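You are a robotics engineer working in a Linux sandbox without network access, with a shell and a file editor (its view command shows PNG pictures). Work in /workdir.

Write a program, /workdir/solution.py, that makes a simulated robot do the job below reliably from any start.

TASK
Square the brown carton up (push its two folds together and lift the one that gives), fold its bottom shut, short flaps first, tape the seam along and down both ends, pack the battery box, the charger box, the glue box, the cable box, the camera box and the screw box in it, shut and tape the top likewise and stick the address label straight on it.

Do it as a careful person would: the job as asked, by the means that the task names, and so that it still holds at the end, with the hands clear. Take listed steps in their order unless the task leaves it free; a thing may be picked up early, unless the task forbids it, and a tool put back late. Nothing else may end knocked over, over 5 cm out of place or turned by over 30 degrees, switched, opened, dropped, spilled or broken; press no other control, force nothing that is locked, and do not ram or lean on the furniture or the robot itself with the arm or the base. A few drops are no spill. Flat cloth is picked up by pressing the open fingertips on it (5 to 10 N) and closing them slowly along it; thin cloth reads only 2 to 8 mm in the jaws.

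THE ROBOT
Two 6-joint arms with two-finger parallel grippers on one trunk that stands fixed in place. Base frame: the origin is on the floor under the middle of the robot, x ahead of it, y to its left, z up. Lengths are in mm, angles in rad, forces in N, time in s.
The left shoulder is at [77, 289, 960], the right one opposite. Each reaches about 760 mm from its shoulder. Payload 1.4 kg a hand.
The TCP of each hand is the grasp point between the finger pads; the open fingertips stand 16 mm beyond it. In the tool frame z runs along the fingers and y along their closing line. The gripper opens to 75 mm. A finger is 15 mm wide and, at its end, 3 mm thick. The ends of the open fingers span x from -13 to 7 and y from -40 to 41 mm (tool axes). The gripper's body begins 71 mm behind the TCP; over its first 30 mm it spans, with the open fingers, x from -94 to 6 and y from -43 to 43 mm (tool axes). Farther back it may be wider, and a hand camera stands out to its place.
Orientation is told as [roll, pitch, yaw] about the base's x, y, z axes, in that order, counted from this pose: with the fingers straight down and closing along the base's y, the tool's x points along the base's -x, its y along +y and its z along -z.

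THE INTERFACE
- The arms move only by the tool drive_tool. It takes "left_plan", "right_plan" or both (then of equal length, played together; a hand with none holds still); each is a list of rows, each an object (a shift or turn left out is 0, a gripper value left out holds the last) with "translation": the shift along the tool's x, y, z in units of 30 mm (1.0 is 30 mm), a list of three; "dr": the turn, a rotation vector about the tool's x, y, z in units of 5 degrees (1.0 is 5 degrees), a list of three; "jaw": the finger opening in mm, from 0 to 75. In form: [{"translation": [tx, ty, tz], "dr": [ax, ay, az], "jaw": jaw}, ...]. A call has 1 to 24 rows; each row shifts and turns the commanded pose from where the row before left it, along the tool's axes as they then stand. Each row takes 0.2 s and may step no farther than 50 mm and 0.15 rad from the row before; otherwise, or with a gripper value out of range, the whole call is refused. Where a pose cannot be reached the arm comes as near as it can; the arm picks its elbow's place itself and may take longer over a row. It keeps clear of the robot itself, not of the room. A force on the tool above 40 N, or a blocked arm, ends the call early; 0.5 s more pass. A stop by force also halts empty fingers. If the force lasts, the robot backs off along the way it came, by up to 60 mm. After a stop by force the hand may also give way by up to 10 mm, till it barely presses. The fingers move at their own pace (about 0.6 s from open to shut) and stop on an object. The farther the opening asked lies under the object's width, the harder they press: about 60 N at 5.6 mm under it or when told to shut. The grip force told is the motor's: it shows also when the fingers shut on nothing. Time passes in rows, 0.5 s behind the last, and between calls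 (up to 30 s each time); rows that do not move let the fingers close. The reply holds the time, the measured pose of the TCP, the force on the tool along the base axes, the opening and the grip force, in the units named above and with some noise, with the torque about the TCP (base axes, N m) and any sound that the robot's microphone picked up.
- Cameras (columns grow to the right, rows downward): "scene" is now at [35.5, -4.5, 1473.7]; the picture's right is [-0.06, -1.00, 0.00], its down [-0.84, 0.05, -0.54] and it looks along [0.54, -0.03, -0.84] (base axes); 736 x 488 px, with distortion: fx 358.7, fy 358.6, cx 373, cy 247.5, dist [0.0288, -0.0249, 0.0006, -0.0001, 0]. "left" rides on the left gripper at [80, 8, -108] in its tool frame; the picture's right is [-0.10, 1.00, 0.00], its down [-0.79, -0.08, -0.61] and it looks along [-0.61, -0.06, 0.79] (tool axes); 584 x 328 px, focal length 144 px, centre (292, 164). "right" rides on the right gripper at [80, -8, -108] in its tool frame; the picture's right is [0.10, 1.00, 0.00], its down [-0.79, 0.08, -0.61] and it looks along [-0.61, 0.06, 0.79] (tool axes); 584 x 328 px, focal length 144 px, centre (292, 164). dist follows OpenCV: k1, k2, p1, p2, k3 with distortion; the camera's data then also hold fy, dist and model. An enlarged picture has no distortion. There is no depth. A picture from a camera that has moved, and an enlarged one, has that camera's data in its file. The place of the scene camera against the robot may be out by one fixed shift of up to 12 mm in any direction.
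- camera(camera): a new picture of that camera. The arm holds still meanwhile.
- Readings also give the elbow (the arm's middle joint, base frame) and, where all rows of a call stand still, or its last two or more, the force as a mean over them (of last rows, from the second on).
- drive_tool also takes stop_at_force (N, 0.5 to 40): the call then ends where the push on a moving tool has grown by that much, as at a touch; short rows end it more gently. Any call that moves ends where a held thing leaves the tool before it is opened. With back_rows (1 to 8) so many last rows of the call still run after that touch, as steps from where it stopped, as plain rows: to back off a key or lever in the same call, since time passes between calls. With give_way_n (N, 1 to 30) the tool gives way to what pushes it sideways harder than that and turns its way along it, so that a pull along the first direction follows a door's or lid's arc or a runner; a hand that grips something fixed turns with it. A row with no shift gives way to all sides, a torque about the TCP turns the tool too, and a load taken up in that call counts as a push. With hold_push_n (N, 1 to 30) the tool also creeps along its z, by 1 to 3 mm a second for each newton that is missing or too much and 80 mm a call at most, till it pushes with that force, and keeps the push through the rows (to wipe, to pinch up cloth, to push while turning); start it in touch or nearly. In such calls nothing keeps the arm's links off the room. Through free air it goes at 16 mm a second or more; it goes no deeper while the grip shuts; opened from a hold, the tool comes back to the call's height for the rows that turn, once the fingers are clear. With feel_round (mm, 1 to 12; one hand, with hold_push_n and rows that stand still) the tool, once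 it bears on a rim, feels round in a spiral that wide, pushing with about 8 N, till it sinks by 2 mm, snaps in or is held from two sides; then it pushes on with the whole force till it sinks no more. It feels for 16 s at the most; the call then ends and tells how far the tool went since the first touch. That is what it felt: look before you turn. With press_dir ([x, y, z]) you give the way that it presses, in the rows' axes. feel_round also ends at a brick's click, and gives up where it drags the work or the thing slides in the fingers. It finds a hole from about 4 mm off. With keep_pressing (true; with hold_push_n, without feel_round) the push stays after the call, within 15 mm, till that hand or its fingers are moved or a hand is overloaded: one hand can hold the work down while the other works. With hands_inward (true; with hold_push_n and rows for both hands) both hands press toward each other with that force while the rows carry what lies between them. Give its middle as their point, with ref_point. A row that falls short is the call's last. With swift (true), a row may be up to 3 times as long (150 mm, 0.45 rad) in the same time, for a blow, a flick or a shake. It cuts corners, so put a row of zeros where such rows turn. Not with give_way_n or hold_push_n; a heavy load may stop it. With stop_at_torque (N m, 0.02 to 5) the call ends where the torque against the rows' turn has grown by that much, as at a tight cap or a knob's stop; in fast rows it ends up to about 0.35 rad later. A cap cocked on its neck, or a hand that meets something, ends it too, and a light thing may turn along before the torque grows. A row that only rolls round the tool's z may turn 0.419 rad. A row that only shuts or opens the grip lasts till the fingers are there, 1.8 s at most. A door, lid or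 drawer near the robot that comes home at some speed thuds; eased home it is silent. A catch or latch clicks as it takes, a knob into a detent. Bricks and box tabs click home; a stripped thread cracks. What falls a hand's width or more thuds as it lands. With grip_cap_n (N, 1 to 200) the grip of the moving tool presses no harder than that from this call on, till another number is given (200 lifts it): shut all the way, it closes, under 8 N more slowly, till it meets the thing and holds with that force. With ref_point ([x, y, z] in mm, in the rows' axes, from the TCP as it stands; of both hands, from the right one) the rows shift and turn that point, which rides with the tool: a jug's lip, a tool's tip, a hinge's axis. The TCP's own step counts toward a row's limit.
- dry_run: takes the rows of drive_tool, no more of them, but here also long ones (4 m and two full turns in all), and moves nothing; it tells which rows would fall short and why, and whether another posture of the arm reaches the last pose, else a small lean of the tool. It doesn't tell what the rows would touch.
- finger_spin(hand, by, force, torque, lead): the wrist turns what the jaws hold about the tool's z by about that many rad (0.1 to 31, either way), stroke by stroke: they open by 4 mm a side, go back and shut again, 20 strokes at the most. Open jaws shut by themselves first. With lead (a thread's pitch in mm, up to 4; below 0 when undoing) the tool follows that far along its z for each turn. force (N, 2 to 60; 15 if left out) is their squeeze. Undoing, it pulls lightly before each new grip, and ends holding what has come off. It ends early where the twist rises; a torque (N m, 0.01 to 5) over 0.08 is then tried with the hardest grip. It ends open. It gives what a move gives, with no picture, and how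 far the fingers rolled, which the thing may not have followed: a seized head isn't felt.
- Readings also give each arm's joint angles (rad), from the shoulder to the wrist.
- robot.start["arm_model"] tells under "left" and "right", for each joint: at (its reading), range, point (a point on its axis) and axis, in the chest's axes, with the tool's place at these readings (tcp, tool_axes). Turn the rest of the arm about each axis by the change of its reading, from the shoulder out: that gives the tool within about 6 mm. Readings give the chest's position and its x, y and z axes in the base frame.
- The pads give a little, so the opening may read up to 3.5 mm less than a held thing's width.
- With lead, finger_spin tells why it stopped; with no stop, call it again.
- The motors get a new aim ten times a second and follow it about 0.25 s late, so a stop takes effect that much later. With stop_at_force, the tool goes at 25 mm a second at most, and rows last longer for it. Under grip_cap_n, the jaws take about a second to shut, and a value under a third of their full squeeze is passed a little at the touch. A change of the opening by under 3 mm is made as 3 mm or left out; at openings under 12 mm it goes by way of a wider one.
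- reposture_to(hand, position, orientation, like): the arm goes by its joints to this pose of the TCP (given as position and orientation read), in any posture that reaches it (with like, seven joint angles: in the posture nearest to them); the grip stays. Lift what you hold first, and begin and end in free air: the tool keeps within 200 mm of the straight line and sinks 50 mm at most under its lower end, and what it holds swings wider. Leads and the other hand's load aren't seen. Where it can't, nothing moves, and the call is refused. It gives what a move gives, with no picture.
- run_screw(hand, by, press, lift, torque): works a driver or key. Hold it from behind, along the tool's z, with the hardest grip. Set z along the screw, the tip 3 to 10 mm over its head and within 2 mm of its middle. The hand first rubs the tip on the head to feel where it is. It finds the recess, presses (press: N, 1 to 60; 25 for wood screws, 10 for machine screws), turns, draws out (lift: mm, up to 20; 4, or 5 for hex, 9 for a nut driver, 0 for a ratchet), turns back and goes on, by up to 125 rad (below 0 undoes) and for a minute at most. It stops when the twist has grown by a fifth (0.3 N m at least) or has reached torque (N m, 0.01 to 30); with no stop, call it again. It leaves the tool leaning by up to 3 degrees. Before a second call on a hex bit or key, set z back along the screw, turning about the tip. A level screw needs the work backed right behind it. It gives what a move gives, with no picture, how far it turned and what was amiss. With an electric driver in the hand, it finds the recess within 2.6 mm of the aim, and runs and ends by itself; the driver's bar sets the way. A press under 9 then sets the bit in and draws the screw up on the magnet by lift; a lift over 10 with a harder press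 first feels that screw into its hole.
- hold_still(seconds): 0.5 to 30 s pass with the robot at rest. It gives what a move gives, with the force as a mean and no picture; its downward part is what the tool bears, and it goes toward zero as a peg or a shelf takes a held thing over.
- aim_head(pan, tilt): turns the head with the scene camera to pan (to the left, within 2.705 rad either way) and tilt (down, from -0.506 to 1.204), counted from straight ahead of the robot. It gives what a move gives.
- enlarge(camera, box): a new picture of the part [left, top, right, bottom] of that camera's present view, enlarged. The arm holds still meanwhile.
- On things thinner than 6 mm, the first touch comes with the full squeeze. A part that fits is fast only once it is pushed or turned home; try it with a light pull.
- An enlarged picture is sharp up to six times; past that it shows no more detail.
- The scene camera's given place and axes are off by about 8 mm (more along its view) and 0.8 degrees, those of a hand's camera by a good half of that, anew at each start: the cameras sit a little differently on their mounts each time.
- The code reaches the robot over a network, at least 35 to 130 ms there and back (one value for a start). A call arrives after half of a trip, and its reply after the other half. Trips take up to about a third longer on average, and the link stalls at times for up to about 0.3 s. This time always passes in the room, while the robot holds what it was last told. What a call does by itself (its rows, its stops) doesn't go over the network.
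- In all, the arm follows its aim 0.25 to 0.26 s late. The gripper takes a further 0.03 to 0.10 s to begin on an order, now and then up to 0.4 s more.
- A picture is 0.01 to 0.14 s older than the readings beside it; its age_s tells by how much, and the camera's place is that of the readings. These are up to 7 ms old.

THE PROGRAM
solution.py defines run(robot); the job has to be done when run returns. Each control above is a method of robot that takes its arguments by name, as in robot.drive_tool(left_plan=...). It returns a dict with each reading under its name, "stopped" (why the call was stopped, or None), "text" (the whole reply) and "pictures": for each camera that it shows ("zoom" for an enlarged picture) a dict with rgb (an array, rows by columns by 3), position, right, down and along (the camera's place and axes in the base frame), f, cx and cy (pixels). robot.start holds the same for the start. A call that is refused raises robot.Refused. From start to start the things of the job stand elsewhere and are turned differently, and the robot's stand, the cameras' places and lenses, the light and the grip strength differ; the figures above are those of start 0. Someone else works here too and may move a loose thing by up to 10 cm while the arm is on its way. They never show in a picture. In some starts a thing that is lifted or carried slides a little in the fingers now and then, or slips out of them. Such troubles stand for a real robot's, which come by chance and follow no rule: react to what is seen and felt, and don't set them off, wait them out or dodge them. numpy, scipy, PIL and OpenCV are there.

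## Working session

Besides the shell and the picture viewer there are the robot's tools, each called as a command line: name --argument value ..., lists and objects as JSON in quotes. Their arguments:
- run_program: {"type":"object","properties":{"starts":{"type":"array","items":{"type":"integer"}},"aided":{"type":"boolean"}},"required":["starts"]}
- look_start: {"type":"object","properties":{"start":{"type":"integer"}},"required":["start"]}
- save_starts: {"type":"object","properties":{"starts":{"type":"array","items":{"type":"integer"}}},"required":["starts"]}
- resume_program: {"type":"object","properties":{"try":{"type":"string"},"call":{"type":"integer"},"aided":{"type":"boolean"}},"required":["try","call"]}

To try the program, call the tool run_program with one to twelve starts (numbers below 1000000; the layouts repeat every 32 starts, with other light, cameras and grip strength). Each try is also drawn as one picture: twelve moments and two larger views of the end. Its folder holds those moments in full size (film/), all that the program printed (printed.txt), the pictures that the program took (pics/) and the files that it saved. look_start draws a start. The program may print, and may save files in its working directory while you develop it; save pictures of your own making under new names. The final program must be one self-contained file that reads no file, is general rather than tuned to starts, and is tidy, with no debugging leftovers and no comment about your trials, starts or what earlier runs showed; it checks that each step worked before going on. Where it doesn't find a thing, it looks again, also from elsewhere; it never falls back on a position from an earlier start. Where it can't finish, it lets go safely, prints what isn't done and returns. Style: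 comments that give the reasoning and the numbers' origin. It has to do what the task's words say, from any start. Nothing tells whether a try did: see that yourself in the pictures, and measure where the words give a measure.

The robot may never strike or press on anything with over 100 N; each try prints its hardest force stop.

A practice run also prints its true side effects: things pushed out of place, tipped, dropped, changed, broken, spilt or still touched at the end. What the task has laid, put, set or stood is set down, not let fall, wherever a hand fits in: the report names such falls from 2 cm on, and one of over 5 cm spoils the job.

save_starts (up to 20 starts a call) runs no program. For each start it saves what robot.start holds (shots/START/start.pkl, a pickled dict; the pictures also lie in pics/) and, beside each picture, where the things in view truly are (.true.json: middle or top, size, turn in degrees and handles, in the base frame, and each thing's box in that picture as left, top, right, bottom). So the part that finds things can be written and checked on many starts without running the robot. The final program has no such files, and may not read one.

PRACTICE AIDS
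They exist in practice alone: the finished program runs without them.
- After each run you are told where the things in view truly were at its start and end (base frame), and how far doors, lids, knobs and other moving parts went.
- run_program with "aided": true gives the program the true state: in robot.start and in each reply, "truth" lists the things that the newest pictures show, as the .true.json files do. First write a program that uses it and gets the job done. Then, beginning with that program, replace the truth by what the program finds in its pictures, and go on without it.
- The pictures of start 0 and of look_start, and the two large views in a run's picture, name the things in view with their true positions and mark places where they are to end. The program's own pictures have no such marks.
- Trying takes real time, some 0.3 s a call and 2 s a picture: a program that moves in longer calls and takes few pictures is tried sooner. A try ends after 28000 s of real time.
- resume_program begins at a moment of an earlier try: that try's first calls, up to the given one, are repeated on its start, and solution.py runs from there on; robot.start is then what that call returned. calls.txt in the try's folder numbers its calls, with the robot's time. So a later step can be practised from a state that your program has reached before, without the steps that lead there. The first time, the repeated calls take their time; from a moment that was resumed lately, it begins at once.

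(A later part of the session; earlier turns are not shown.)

```bash
cd /workdir; for d in runs/072*; do echo $d; grep -n 'EXC\|=====\|TAPE\|FOLDED\|LEAD' $d/log.txt | cut -c1-200 | head -60; done
```

```text
runs/072_start0
1:[  0    0] ===== look round
47:[ 42   80] ===== make room
173:[147  232] ===== square the carton up
207:[178  291]   m5 l:[ 346 -168  744] lag[ 4 -6  3] P[  2   0 -10] w0 LEAD79/0.09 
227:[198  351] ===== turn its bottom up
271:[241  422] ===== fold the bottom flaps
286:[254  444]  FOLDED inside [385.0, -40.0, 921.0] -94.0 lb=153 lw=91 lt=1 rt=-0 rw=91 rb=152 
306:[273  488]  FOLDED inside [381.0, -42.0, 921.0] -96.0 lb=90 fb=90 bb=81 lw=92 rw=92 rb=90 
313:[280  513] ===== tape the bottom
360:[323  584]    m3 l:[399 -72 926] lag[0 1 5] P[  2  -2 -13] w42 LEAD78/0.14 
361:[324  585]    m2 l:[402 -74 926] lag[-3  3  0] P[  2  -2 -13] w42 LEAD83/0.15 
362:[325  586]    m2 l:[402 -74 926] lag[-3  3  0] P[  2  -2 -13] w42 LEAD83/0.15 
377:[341  608]   m6 l:[453 -33 926] lag[ 4 -3  0] P[  0   0 -13] w0 LEAD84/0.20  | roller [ 2 19 21] g20 skew-0 in [433.0, -100.0, 921.0] -46.0
378:[342  609]   m2 l:[453 -33 927] lag[ 4 -3  0] P[  0   0 -13] w0 LEAD82/0.20  | roller [ 2 19 21] g20 skew-0 in [433.0, -100.0, 921.0] -46.0
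379:[343  610]   m2 l:[453 -33 927] lag[ 4 -3  0] P[  0   0 -13] w0 LEAD81/0.20  | roller [ 2 19 21] g20 skew-0 in [433.0, -100.0, 921.0] -46.0
408:[371  672]  TAPE False [ 1. 17. 16. 15. 14. 13. 10.  9.  8. 14. 13.]
409:[371  672]  EXC tape Failed('the tape does not run along the seam and down both ends')
457:[414  744]    m8 l:[392 -79 926] lag[2 6 5] P[  2  -2 -13] w42 LEAD82/0.15 
458:[415  745]    m2 l:[393 -81 926] lag[2 8 0] P[  2  -2 -13] w42 LEAD87/0.17 
459:[416  746]    m2 l:[393 -81 926] lag[1 8 0] P[  2  -2 -13] w42 LEAD87/0.17 
474:[432  767]   m6 l:[448 -31 926] lag[ 4 -6  0] P[  0   0 -13] w0 LEAD83/0.18  | roller [ 1 15 20] g21 skew-1 in [429.0, -101.0, 921.0] -45.0
475:[433  768]   m2 l:[448 -32 926] lag[ 4 -5 -1] P[  0   0 -13] w0 LEAD83/0.20  | roller [ 1 15 20] g21 skew-1 in [429.0, -101.0, 921.0] -45.0
476:[434  769]   m2 l:[448 -32 926] lag[ 4 -5  0] P[  0   0 -13] w0 LEAD81/0.20  | roller [ 1 15 20] g21 skew-1 in [429.0, -101.0, 921.0] -45.0
506:[463  834]  TAPE False [ 0. 17. 16. 15. 13. 12. 10.  8.  7. 12. 12.]
507:[463  834]  EXC tape Failed('the tape does not run along the seam and down both ends')
557:[508  907]    m8 l:[395 -75 926] lag[0 2 5] P[  2  -2 -13] w42 LEAD80/0.16 
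558:[509  908]    m2 l:[396 -77 926] lag[-2  4  0] P[  2  -2 -13] w42 LEAD84/0.16 
559:[510  909]    m2 l:[397 -76 925] lag[-2  3  1] P[  2  -2 -13] w42 LEAD85/0.16 
574:[526  930]   m6 l:[446 -32 926] lag[ 5 -5  0] P[  0   0 -13] w0 LEAD82/0.20  | roller [ 2 13 20] g20 skew-0 in [429.0, -101.0, 921.0] -45.0
575:[527  931]   m2 l:[447 -32 927] lag[ 5 -6 -1] P[  0   0 -13] w0 LEAD83/0.20  | roller [ 2 13 20] g20 skew-0 in [429.0, -101.0, 921.0] -45.0
576:[528  932]   m2 l:[447 -32 927] lag[ 5 -6  0] P[  0   0 -13] w0 LEAD80/0.20  | roller [ 2 13 20] g20 skew-0 in [429.0, -101.0, 921.0] -45.0
605:[556  995]  TAPE False [ 0. 17. 16. 15. 14. 12. 10.  8.  7. 12. 13.]
606:[556  995]  EXC tape Failed('the tape does not run along the seam and down both ends')
611:[559  999] ===== put the tape gun back
630:[574 1017] ===== clear the hands
runs/072_start19
1:[  0    0] ===== look round
47:[ 42   79] ===== make room
107:[ 91  150] ===== square the carton up
148:[130  217]  EXC square_once Failed('a move was cut short (stopped in row 6 (right hand): the force on the tool passed its limit at 40 N (the readings are from after the stop); the commanded pose i
179:[159  261]  EXC square_once Failed('a move was cut short (stopped in row 7 (right hand): the force on the tool passed its limit at 40 N (the readings are from after the stop); the commanded pose i
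224:[201  354] ===== turn its bottom up
267:[243  422] ===== fold the bottom flaps
283:[257  446]  FOLDED inside [404.0, -46.0, 921.0] -88.0 lb=158 lw=88 lt=0 rb=151 rw=88 rt=-0 
303:[276  490]  FOLDED inside [408.0, -56.0, 921.0] -95.0 lb=94 fb=90 lw=90 bb=88 rb=90 rw=90 
310:[283  515] ===== tape the bottom
356:[325  585]    m2 l:[400 -77 925] lag[-1  3  1] P[  2  -2 -13] w42 LEAD83/0.14 
357:[326  586]    m2 l:[401 -77 925] lag[-2  4  0] P[  2  -2 -13] w42 LEAD84/0.15 
402:[371  672]  TAPE False [ 1. 19. 17. 17. 17. 15. 14. 13. 13. 15. 16.]
403:[371  672]  EXC tape Failed('the tape does not run along the seam and down both ends')
452:[415  742]    m8 l:[397 -73 925] lag[0 0 6] P[  2  -2 -13] w42 LEAD79/0.14 
453:[416  742]    m2 l:[399 -75 925] lag[-2  2  1] P[  2  -2 -13] w42 LEAD85/0.16 
454:[417  744]    m2 l:[399 -75 925] lag[-2  2  0] P[  2  -2 -13] w42 LEAD86/0.15 
469:[433  764]   m6 l:[451 -33 926] lag[ 3 -4  0] P[  0   0 -13] w0 LEAD83/0.20  | roller [ 2 -9 21] g20 skew-1 in [436.0, -102.0, 921.0] -45.0
470:[434  765]   m2 l:[451 -33 926] lag[ 3 -4  1] P[  0   0 -13] w0 LEAD83/0.20  | roller [ 2 -9 21] g20 skew-1 in [436.0, -102.0, 921.0] -45.0
471:[435  766]   m2 l:[452 -32 926] lag[ 3 -5  0] P[  0   0 -13] w0 LEAD84/0.20  | roller [  3 -10  20] g20 skew-0 in [436.0, -102.0, 921.0] -45.0
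500:[463  829]  TAPE True [19. 21. 17. 17. 17. 16. 14. 13. 12. 16. 16.]
501:[463  829] ===== stand it upright
567:[528  938] ===== pack the battery box
590:[549  971] ===== pack the charger box
617:[574 1009] ===== pack the glue box
642:[597 1052] ===== pack the cable box
668:[621 1089] ===== pack the camera box
695:[646 1131] ===== pack the screw box
722:[671 1170] ===== fold the top flaps
739:[686 1199]  FOLDED inside [404.0, -50.0, 748.0] -89.0 lb=90 fb=90 lw=90 bb=90 lt=154 rb=90 rw=90 rt=151 
760:[706 1244]  FOLDED inside [404.0, -50.0, 748.0] -89.0 fb=90 bb=90 lt=91 bt=90 ft=88 rw=90 rt=90 
767:[713 1268] ===== tape the top
814:[756 1338]    m3 l:[394 -75 842] lag[ 2 -1  5] P[  2  -2 -13] w42 LEAD80/0.13 
815:[757 1339]    m2 l:[395 -78 841] lag[1 3 1] P[  2  -2 -13] w42 LEAD85/0.15 
816:[758 1340]    m2 l:[395 -78 841] lag[1 3 0] P[  2  -2 -13] w42 LEAD86/0.14 
831:[774 1361]   m6 l:[451 -33 842] lag[ 3 -7  1] P[  0   0 -13] w0 LEAD83/0.18  | roller [ 40 -60 109] g15 skew-14 in [404.0, -50.0, 748.0] -89.0
832:[775 1362]   m2 l:[452 -33 841] lag[ 2 -7  0] P[  0   0 -13] w0 LEAD84/0.19  | roller [ 40 -60 109] g15 skew-14 in [404.0, -50.0, 748.0] -89.0
833:[776 1363]   m2 l:[451 -33 842] lag[ 2 -7  0] P[  0   0 -13] w0 LEAD84/0.19  | roller [ 38 -60 109] g15 skew-15 in [404.0, -50.0, 748.0] -89.0
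860:[802 1422]  TAPE True [21. 18. 18. 17. 17. 16. 14. 13. 11. 17. 14.]
861:[802 1422] ===== stick the label on
911:[849 1494] ===== put the tape gun back
933:[867 1515] ===== clear the hands
runs/072_start25
1:[  0    0] ===== look round
47:[ 42   80] ===== make room
121:[105  166]    EXC take Failed('a move was cut short (stopped in row 5 (left hand): the held thing left the tool; the commanded pose is now the measured one)')
122:[105  166]   EXC park Failed('a move was cut short (stopped in row 5 (left hand): the held thing left the tool; the commanded pose is now the measured one)')
123:[105  166]  EXC make_room Failed('a move was cut short (stopped in row 5 (left hand): the held thing left the tool; the commanded pose is now the measured one)')
167:[142  221] ===== square the carton up
200:[172  275]   m5 l:[ 357 -131  741] lag[ 3 -3  4] P[  2   0 -10] w0 LEAD79/0.10 
222:[194  336] ===== turn its bottom up
264:[235  404] ===== fold the bottom flaps
279:[248  427]  FOLDED inside [408.0, -47.0, 921.0] -91.0 lb=153 lw=90 lt=0 rb=156 rw=90 rt=-0 
299:[267  470]  FOLDED inside [409.0, -54.0, 921.0] -96.0 lb=90 fb=90 lw=91 bb=86 rb=92 rw=91 
306:[274  496] ===== tape the bottom
353:[317  566]    m2 l:[404 -62 926] lag[-1  2  0] P[  2  -2 -13] w42 LEAD80/0.13 
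354:[318  567]    m2 l:[404 -62 926] lag[-1  2  0] P[  2  -2 -13] w42 LEAD80/0.13 
368:[333  588]   m6 l:[455 -18 925] lag[ 5 -5  1] P[  0   0 -13] w0 LEAD83/0.20  | roller [ 2  9 21] g20 skew-0 in [447.0, -90.0, 921.0] -44.0
369:[334  589]   m2 l:[455 -19 925] lag[ 5 -5  0] P[  0   0 -13] w0 LEAD83/0.20  | roller [ 2  9 21] g20 skew-0 in [447.0, -90.0, 921.0] -44.0
370:[335  590]   m2 l:[455 -18 925] lag[ 5 -5  0] P[  0   0 -13] w0 LEAD83/0.20  | roller [ 2  9 21] g20 skew-0 in [447.0, -90.0, 921.0] -44.0
401:[365  655]  TAPE False [ 0. 19. 18. 17. 15. 15. 13. 11.  9. 16. 14.]
402:[365  655]  EXC tape Failed('the tape does not run along the seam and down both ends')
451:[409  726]    m8 l:[397 -63 925] lag[7 0 6] P[  2  -2 -13] w42 LEAD79/0.14 
452:[410  726]    m2 l:[401 -65 924] lag[3 2 0] P[  2  -2 -13] w42 LEAD86/0.15 
453:[411  728]    m2 l:[401 -65 924] lag[3 2 0] P[  2  -2 -13] w42 LEAD87/0.15 
467:[426  748]   m6 l:[457 -23 926] lag[ 5 -5  0] P[  0   0 -13] w0 LEAD83/0.20  | roller [ 1 -6 19] g19 skew-0 in [446.0, -93.0, 921.0] -46.0
468:[427  749]   m2 l:[457 -23 926] lag[ 5 -5  0] P[  0   0 -13] w0 LEAD84/0.20  | roller [ 1 -6 19] g19 skew-0 in [446.0, -93.0, 921.0] -46.0
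469:[428  750]   m2 l:[456 -23 926] lag[ 5 -5  0] P[  0   0 -13] w0 LEAD83/0.20  | roller [ 0 -6 19] g19 skew-0 in [446.0, -93.0, 921.0] -46.0
499:[457  815]  TAPE True [19. 17. 18. 17. 16. 14. 14. 13. 11. 16. 14.]
500:[457  815] ===== stand it upright
565:[521  924] ===== pack the battery box
587:[541  956] ===== pack the charger box
614:[566  996] ===== pack the glue box
644:[595 1043] ===== pack the cable box
668:[617 1079] ===== pack the camera box
694:[641 1115] ===== pack the screw box
721:[666 1155] ===== fold the top flaps
740:[683 1186]  FOLDED inside [409.0, -49.0, 748.0] -91.0 lb=90 lw=90 bb=90 lt=154 rb=90 rw=90 rt=151 
761:[703 1230]  FOLDED inside [409.0, -49.0, 748.0] -91.0 fb=90 bb=90 lt=91 ft=89 bt=90 rw=90 rt=90 
768:[710 1255] ===== tape the top
784:[726 1276]   EXC carry Failed('a move was cut short (stopped in row 4 (left hand): the arm was blocked (hand on something outside); the commanded pose is now the measured one)')
785:[726 1276]  EXC tape Failed('a move was cut short (stopped in row 4 (left hand): the arm was blocked (hand on something outside); the commanded pose is now the measured one)')
810:[744 1306]   m1 l:[366  15 819] lag[-1  0 -1] P[ 4 -7  3] w0 LEAD79/0.16 r:[ 499 -191  824] lag[-1  0 -6] P[-4  7  3] w0 
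812:[747 1309]   EXC carry Failed('a move was cut short (stopped in row 1 (left hand): the arm was blocked; the commanded pose is now the measured one)')
813:[747 1309]  EXC tape Failed('a move was cut short (stopped in row 1 (left hand): the arm was blocked; the commanded pose is now the measured one)')
832:[765 1340]   EXC carry Failed('a move was cut short (stopped in row 1 (left hand): the arm was blocked (hand on something outside); the commanded pose is now the measured one)')
833:[765 1340]  EXC tape Failed('a move was cut short (stopped in row 1 (left hand): the arm was blocked (hand on something outside); the commanded pose is now the measured one)')
838:[768 1344] ===== put the tape gun back
859:[785 1366] ===== clear the hands
runs/072_start26
1:[  0    0] ===== look round
47:[ 42   78] ===== make room
88:[ 75  128] ===== square the carton up
146:[130  250] ===== turn its bottom up
191:[174  319] ===== fold the bottom flaps
208:[189  343]  FOLDED inside [383.0, -95.0, 921.0] -89.0 lb=159 lw=88 lt=0 rb=153 rw=88 rt=-0 
231:[211  389]  FOLDED inside [381.0, -104.0, 921.0] -97.0 lb=94 fb=90 lw=90 bb=90 rb=90 rw=90 
238:[218  414] ===== tape the bottom
284:[260  482]    m3 l:[381 -82 923] lag[-1  0  8] P[  2  -2 -13] w42 LEAD84/0.15 
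285:[261  483]    m2 l:[383 -85 923] lag[-3  3  0] P[  2  -2 -13] w42 LEAD92/0.16 
286:[262  484]    m2 l:[383 -85 923] lag[-3  3  0] P[  2  -2 -13] w42 LEAD91/0.17 
332:[308  572]  TAPE True [18. 17. 17. 16. 15. 14. 14. 13. 12. 15. 14.]
333:[308  572] ===== stand it upright
397:[371  678] ===== pack the battery box
439:[411  738] ===== pack the charger box
461:[431  775] ===== pack the glue box
484:[452  812] ===== pack the cable box
508:[474  850] ===== pack the camera box
534:[498  887] ===== pack the screw box
560:[522  927] ===== fold the top flaps
579:[539  957]  FOLDED inside [373.0, -83.0, 748.0] -90.0 lb=90 fb=90 lw=90 lt=158 bb=90 rb=90 rw=90 rt=149 
601:[560 1002]  FOLDED inside [373.0, -83.0, 748.0] -90.0 fb=90 lt=94 ft=82 bb=90 bt=89 rw=90 rt=90 
608:[567 1027] ===== tape the top
646:[603 1081]   EXC lay_tape Failed('a move was cut short (stopped in row 24 (right hand): the held thing left the tool; the commanded pose is now the measured one)')
647:[603 1081]  EXC tape Failed('a move was cut short (stopped in row 24 (right hand): the held thing left the tool; the commanded pose is now the measured one)')
657:[611 1088]   EXC park Failed('the gun could not be picked up')
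658:[611 1088]  EXC tape Failed('the gun could not be picked up')
666:[615 1092]   EXC park Failed('the gun could not be picked up')
667:[615 1092]  EXC tape Failed('the gun could not be picked up')
672:[618 1095] ===== put the tape gun back
675:[618 1095]   EXC take Failed('the right hand cannot reach [ 721. -556.  824.]')
676:[618 1095]  EXC return_gun Failed('the right hand cannot reach [ 721. -556.  824.]')
683:[621 1098]   EXC take Failed('the right hand cannot reach [ 721. -556.  824.]')
684:[621 1098]  EXC return_gun Failed('the right hand cannot reach [ 721. -556.  824.]')
691:[624 1101]   EXC take Failed('the right hand cannot reach [ 721. -556.  824.]')
692:[624 1101]  EXC return_gun Failed('the right hand cannot reach [ 721. -556.  824.]')
697:[627 1103] ===== clear the hands
```

View /workdir/runs/072_start19/film.png

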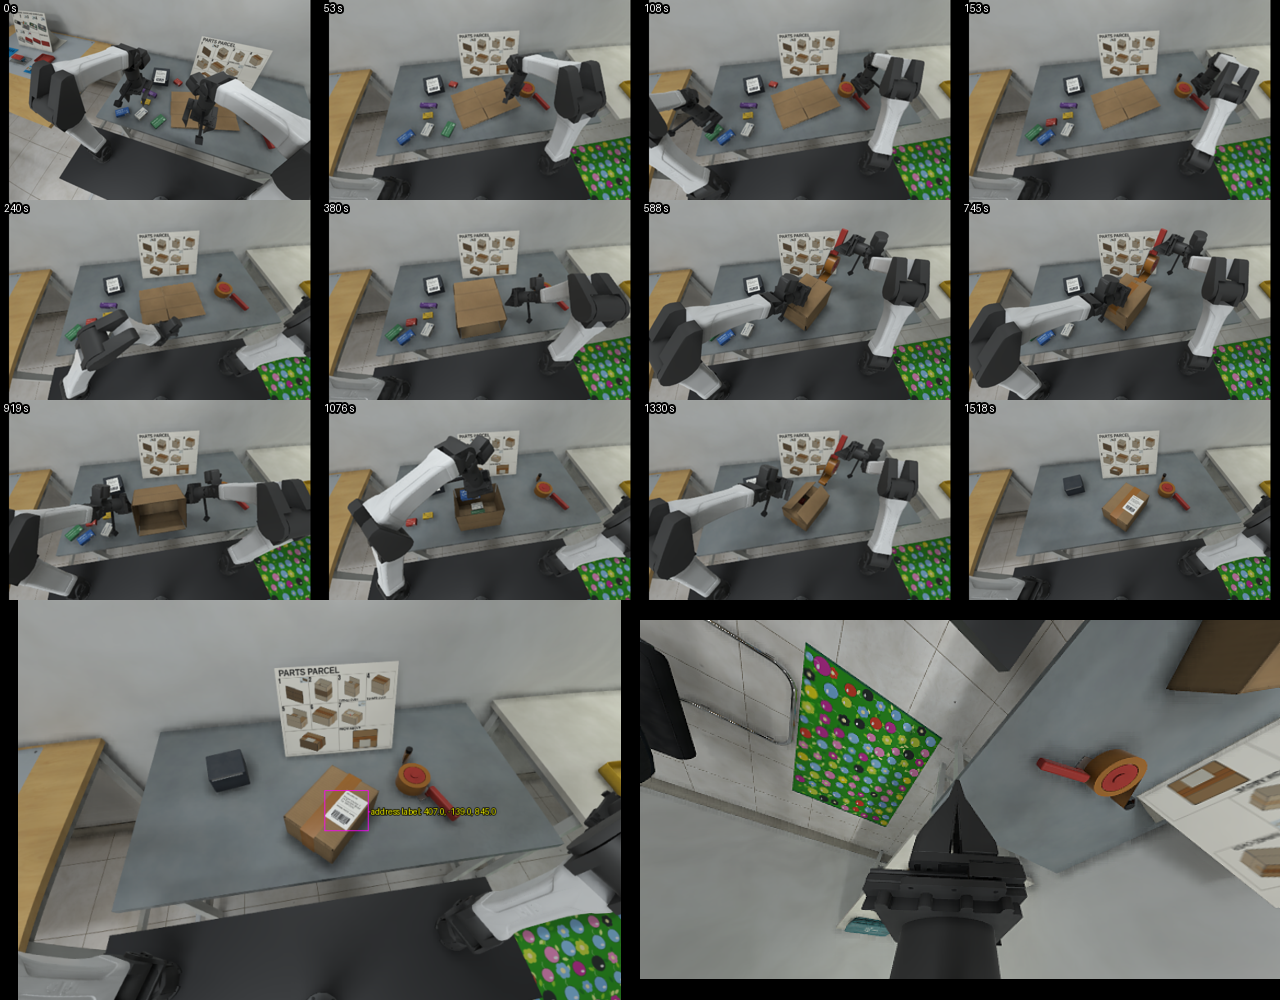

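```bash
cd /workdir; sed -n '355,408p' runs/072_start0/log.txt | cut -c1-190; echo; sed -n '283,312p' runs/072_start26/log.txt | cut -c1-190
```

```text
[318  578]    FIT carton 0.99 [318] [ 430.4 -103.7   43.7   90.1   86.9   52.7   84.6   52.1    1.6   -1.4    2.9    0.9    1. ] | true inside [433.0, -100.0, 921.0] -46.0 lb=90 fb=53 bb=53 
[319  579]    m1 l:[ 400  -70 1006] lag[-1 -1  0] P[0 0 0] w75 
[320  581]    m4 l:[402 -74 982] lag[-3  3 -7] P[0 0 0] w68 
[321  582]    m2 l:[396 -68 957] lag[ 3 -3  6] P[ 0  0 -5] w58 
[322  583]    m3 l:[392 -63 933] lag[ 7 -8 16] P[ 0  0 -9] w48 
[323  584]    m3 l:[399 -72 926] lag[0 1 5] P[  2  -2 -13] w42 LEAD78/0.14 
[324  585]    m2 l:[402 -74 926] lag[-3  3  0] P[  2  -2 -13] w42 LEAD83/0.15 
[325  586]    m2 l:[402 -74 926] lag[-3  3  0] P[  2  -2 -13] w42 LEAD83/0.15 
[326  588]   m4 r:[ 634 -289 1043] lag[1 1 3] P[0 0 0] w22 
[326  588]   > see_gun_in_hand
[328  588]    FIT slip 0.76 [327, 328] [ 0.3  1.  -4.2  0.1 -1.  -0.3] | true [612.0, -287.0, 986.0] 134.0 tilt 90 @328
[330  589]   m3 r:[ 523 -219  873] lag[4 0 2] P[0 0 0] w22  | roller [ -11 -139  -42] g27 skew-0 in [433.0, -100.0, 921.0] -46.0
[331  590]   m1 r:[ 526 -218  874] lag[ 1 -1  1] P[0 0 0] w22  | roller [ -12 -141  -40] g26 skew-1 in [433.0, -100.0, 921.0] -46.0
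[332  591]   m3 r:[ 510 -197  877] lag[11 -7 -2] P[-3  3  0] w22  rip | roller [  -8 -119  -39] g27 skew-1 in [433.0, -100.0, 921.0] -46.0
[333  592]   m2 r:[ 504 -185  876] lag[11 -7 -1] P[-3  3  0] w22  | roller [  -4 -104  -39] g27 skew-1 in [433.0, -100.0, 921.0] -46.0
[334  594]   m7 r:[ 494 -174  924] lag[13 -8 -6] P[-3  3  1] w22  rip | roller [ -3 -90   9] g28 skew-1 in [433.0, -100.0, 921.0] -46.0
[335  596]   m3 r:[ 462 -145  936] lag[ 35 -25 -12] P[-3  3  1] w22  rip | roller [ -5 -46  21] g33 skew-3 in [433.0, -100.0, 921.0] -46.0
[336  598]   m10 r:[ 455 -131  935] lag[ 9 -1  7] P[-1  1 -4] w22  | roller [ -3 -29  21] g24 skew-2 in [433.0, -100.0, 921.0] -46.0
[337  600]   m4 r:[ 449 -118  935] lag[2 0 1] P[-1  1 -6] w22  snap, rip | roller [  3 -16  20] g20 skew-0 in [433.0, -100.0, 921.0] -46.0
[338  602]   m6 r:[426 -94 935] lag[0 1 0] P[-1  1 -6] w22  rip | roller [ 4 17 20] g20 skew0 in [433.0, -100.0, 921.0] -46.0
[339  603]   m4 l:[398 -70 967] lag[ 1 -1  0] P[0 0 0] w42  | roller [ 4 17 20] g20 skew0 in [433.0, -100.0, 921.0] -46.0
[340  607]   m15 l:[459 -35 959] lag[-1 -2  1] P[0 0 0] w0  | roller [ 2 19 21] g20 skew-0 in [433.0, -100.0, 921.0] -46.0
[341  608]   m6 l:[453 -33 926] lag[ 4 -3  0] P[  0   0 -13] w0 LEAD84/0.20  | roller [ 2 19 21] g20 skew-0 in [433.0, -100.0, 921.0] -46.0
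[342  609]   m2 l:[453 -33 927] lag[ 4 -3  0] P[  0   0 -13] w0 LEAD82/0.20  | roller [ 2 19 21] g20 skew-0 in [433.0, -100.0, 921.0] -46.0
[343  610]   m2 l:[453 -33 927] lag[ 4 -3  0] P[  0   0 -13] w0 LEAD81/0.20  | roller [ 2 19 21] g20 skew-0 in [433.0, -100.0, 921.0] -46.0
[344  613]   m10 r:[398 -69 935] lag[ 2 -1  0] P[-1  1 -6] w22  rip, rip | roller [-1 56 20] g10 skew-0 in [433.0, -100.0, 921.0] -46.0
[345  616]   m10 r:[372 -43 935] lag[ 4 -2  0] P[-1  1 -6] w22  rip, rip | roller [-2 90 20] g0 skew-0 in [433.0, -100.0, 921.0] -46.0
[346  620]   m17 r:[353 -19 937] lag[ 2 -4 -2] P[-1  1 -6] w22  rip | roller [  2 122  19] g-25 skew0 in [433.0, -100.0, 921.0] -46.0
[347  624]   m17 r:[332   3 937] lag[ 2 -5 -1] P[-1  1 -6] w22  rip, rip | roller [ -1 151  18] g-50 skew-0 in [433.0, -100.0, 921.0] -46.0
[348  625]   m4 r:[324   9 937] lag[ 1 -5  0] P[-1  1 -4] w22  | roller [  0 161  18] g-55 skew0 in [433.0, -100.0, 921.0] -46.0
[349  626]   m1 r:[317  16 932] lag[ 6 -9  6] P[-1  1 -4] w22  | roller [ -1 172  13] g-53 skew0 in [433.0, -100.0, 921.0] -46.0
[350  627]   m1 r:[310  22 920] lag[ 10 -13  17] P[-1  1 -4] w22  | roller [ -3 181  -1] g-52 skew-0 in [433.0, -100.0, 921.0] -46.0
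[351  628]   m6 r:[309  15 912] lag[0 6 3] P[ 3 -3 -1] w22  | roller [ -6 180  -8] g-59 skew-1 in [433.0, -100.0, 921.0] -46.0
[352  630]   m3 r:[311  18 900] lag[2 2 0] P[ 3 -3 -1] w22  rip | roller [ -3 180 -20] g-58 skew-1 in [433.0, -100.0, 921.0] -46.0
[353  631]   m4 r:[313  19 874] lag[1 1 1] P[ 3 -3 -1] w22  rip | roller [ -1 179 -46] g-58 skew-1 in [433.0, -100.0, 921.0] -46.0
[354  633]   m5 r:[296  40 877] lag[ 1 -2 -2] P[0 0 0] w22  | roller [  1 204 -43] g-45 skew-0 in [433.0, -100.0, 921.0] -46.0
[355  635]   m8 r:[285  57 879] lag[ 0 -7 -7] P[0 0 0] w22  | roller [  2 223 -41] g-25 skew-0 in [433.0, -100.0, 921.0] -46.0
[356  637]   m10 r:[283  52 988] lag[ 0 -4 -3] P[0 0 0] w22  snap | roller [  0 221  67] g-25 skew0 in [433.0, -100.0, 921.0] -46.0
[357  639]   m5 l:[458  -6 967] lag[-1  0  0] P[0 0 0] w0  | roller [  0 221  68] g-25 skew0 in [433.0, -100.0, 921.0] -46.0
[358  644]  m22 l:[150 544 981] lag[ 1 -1  3] P[0 0 0] w0  | roller [  0 221  68] g-25 skew0 in [433.0, -100.0, 921.0] -46.0
[358  644]  > put right [ 413.6 -670.1   19.6]
[359  651]   m24 r:[329 -67 967] lag[ 235 -602 -143] P[0 0 0] w22 
[360  656]   m24 r:[ 501 -199  977] lag[  63 -470 -153] P[0 0 0] w22 
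[361  662]   m24 r:[ 549 -652  931] lag[  16  -16 -107] P[0 0 0] w22 
[362  663]   m5 r:[ 561 -672  823] lag[3 3 1] P[0 0 0] w22 
[363  664]   m4 r:[ 561 -673  783] lag[3 4 0] P[0 0 0] w22 
[364  665]   m1 r:[ 564 -671  782] lag[0 3 1] P[0 0 0] w22 
[365  667]   m4 r:[ 564 -669  770] lag[ 0  1 -3] P[0 0 0] w22 
[366  667]   m1 r:[ 365 -704  747] lag[ 0 -1  0] P[0 0 0] w38 
[367  669]   m4 r:[ 365 -703  800] lag[-1 -2  2] P[0 0 0] w38 
[368  669]   FIT gun 0.98 [368] [ 411.7 -668.6   19.4] | true [413.0, -662.0, 769.0] 19.0 tilt 0 @368
[369  672]  m14 r:[ 150 -544  986] lag[ 2  1 -2] P[0 0 0] w0 
[370  672]  FIT carton 0.90 [370] [400.5 -68.4  46.1  89.5  90.   88.5  90.1  87.9   1.   -3.    2.9   1.2   1. ] | true inside [403.0, -64.0, 921.0] -44.0 
[371  672]  TAPE False [ 1. 17. 16. 15. 14. 13. 10.  9.  8. 14. 13.]

[259  481]    m3 l:[370 -72 928] lag[ 10 -11  21] P[ 0  0 -9] w48 
[260  482]    m3 l:[381 -82 923] lag[-1  0  8] P[  2  -2 -13] w42 LEAD84/0.15 
[261  483]    m2 l:[383 -85 923] lag[-3  3  0] P[  2  -2 -13] w42 LEAD92/0.16 
[262  484]    m2 l:[383 -85 923] lag[-3  3  0] P[  2  -2 -13] w42 LEAD91/0.17 
[263  486]   m4 r:[ 597 -316 1042] lag[-1 -2  1] P[0 0 0] w22 
[263  486]   > see_gun_in_hand
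[265  486]    FIT slip 0.81 [264, 265] [-1.9 -0.6 -0.9 -0.4 -1.3  0.5] | true [580.0, -322.0, 987.0] 128.0 tilt 91 @265
[267  487]   m2 r:[ 501 -238  874] lag[-2  0  1] P[0 0 0] w22  | roller [  -6 -149  -44] g25 skew-0 in [409.0, -122.0, 921.0] -50.0
[268  488]   m3 r:[ 487 -217  876] lag[ 6 -6 -1] P[-3  3  0] w22  rip | roller [  -3 -128  -42] g26 skew-1 in [409.0, -122.0, 921.0] -50.0
[269  489]   m2 r:[ 489 -214  875] lag[ 0 -1  0] P[-3  3  0] w22  | roller [   2 -128  -42] g24 skew0 in [409.0, -122.0, 921.0] -50.0
[270  491]   m7 r:[ 483 -207  919] lag[ 5 -7 -1] P[-3  3  1] w22  | roller [   0 -118    1] g26 skew-1 in [409.0, -122.0, 921.0] -50.0
[271  492]   m2 r:[ 456 -182  937] lag[ 27 -25 -13] P[-3  3  1] w22  snap, rip | roller [ -4 -78  21] g30 skew-3 in [409.0, -122.0, 921.0] -50.0
[272  494]   m9 r:[ 444 -164  937] lag[12 -7  5] P[-1  1 -4] w22  | roller [ -3 -53  21] g25 skew-2 in [409.0, -122.0, 921.0] -50.0
[273  496]   m5 r:[ 434 -145  935] lag[ 7 -5  2] P[-1  1 -6] w22  rip | roller [  2 -34  21] g21 skew-1 in [409.0, -122.0, 921.0] -50.0
[274  498]   m6 r:[ 414 -120  936] lag[ 5 -4  0] P[-1  1 -6] w22  rip | roller [ 4 -2 21] g21 skew-1 in [409.0, -122.0, 921.0] -50.0
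[275  499]   m4 l:[378 -84 963] lag[2 1 1] P[0 0 0] w42  | roller [ 4 -2 21] g21 skew-1 in [409.0, -122.0, 921.0] -50.0
[276  503]   m14 l:[441 -49 966] lag[-1 -3 -6] P[0 0 0] w0  | roller [ 1 -1 20] g21 skew-1 in [409.0, -122.0, 921.0] -50.0
[277  505]   m6 l:[442 -43 925] lag[-2 -9  1] P[  0   0 -13] w0  | roller [ 2 -2 20] g20 skew-1 in [409.0, -122.0, 921.0] -50.0
[278  506]   m2 l:[442 -43 925] lag[-1 -9  0] P[  0   0 -13] w0  | roller [ 2 -2 20] g20 skew-1 in [409.0, -122.0, 921.0] -50.0
[279  506]   m2 l:[442 -43 925] lag[-1 -9  0] P[  0   0 -13] w0  | roller [ 2 -2 20] g20 skew-1 in [409.0, -122.0, 921.0] -50.0
[280  509]   m10 r:[389 -92 935] lag[ 7 -6  0] P[-1  1 -6] w22  rip, rip | roller [ 2 35 20] g11 skew-1 in [409.0, -122.0, 921.0] -50.0
[281  512]   m10 r:[369 -64 936] lag[ 3 -7  0] P[-1  1 -6] w22  rip, rip | roller [ 5 69 20] g1 skew-0 in [409.0, -122.0, 921.0] -50.0
[282  516]   m17 r:[349 -43 937] lag[ 3 -7 -1] P[-1  1 -6] w22  rip | roller [ 2 98 19] g-25 skew-0 in [409.0, -122.0, 921.0] -50.0
[283  520]   m17 r:[331 -22 936] lag[ 1 -6  1] P[-1  1 -6] w22  rip, rip | roller [  3 125  20] g-51 skew0 in [409.0, -122.0, 921.0] -50.0
[284  521]   m4 r:[324 -14 936] lag[ 1 -6 -1] P[-1  1 -4] w22  | roller [  2 136  18] g-56 skew-0 in [409.0, -122.0, 921.0] -50.0
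[285  522]   m1 r:[321 -10 936] lag[ 1 -7 -1] P[-1  1 -4] w22  | roller [  4 140  18] g-56 skew0 in [409.0, -122.0, 921.0] -50.0
[286  522]   m1 r:[310   2 923] lag[  8 -17  12] P[-1  1 -4] w22  | roller [  3 158   4] g-53 skew1 in [409.0, -122.0, 921.0] -50.0
[287  524]   m6 r:[306  -7 915] lag[0 6 3] P[ 3 -3 -1] w22  | roller [ -4 157  -5] g-59 skew-1 in [409.0, -122.0, 921.0] -50.0
[288  525]   m3 r:[311  -4 899] lag[1 2 1] P[ 3 -3 -1] w22  | roller [  3 156 -20] g-60 skew0 in [409.0, -122.0, 921.0] -50.0
[289  527]   m4 r:[313  -3 875] lag[1 1 0] P[ 3 -3 -1] w22  rip | roller [  5 155 -43] g-60 skew0 in [409.0, -122.0, 921.0] -50.0
```

```bash
cd /workdir && wc -l src/*.py
```

```text
   218 src/bot.py
   154 src/core.py
   103 src/dbg.py
   119 src/dev.py
    83 src/find.py
   712 src/job.py
   199 src/plan.py
   166 src/poses.py
    84 src/room.py
   226 src/scene.py
   211 src/see.py
   105 src/things.py
  2380 total
```

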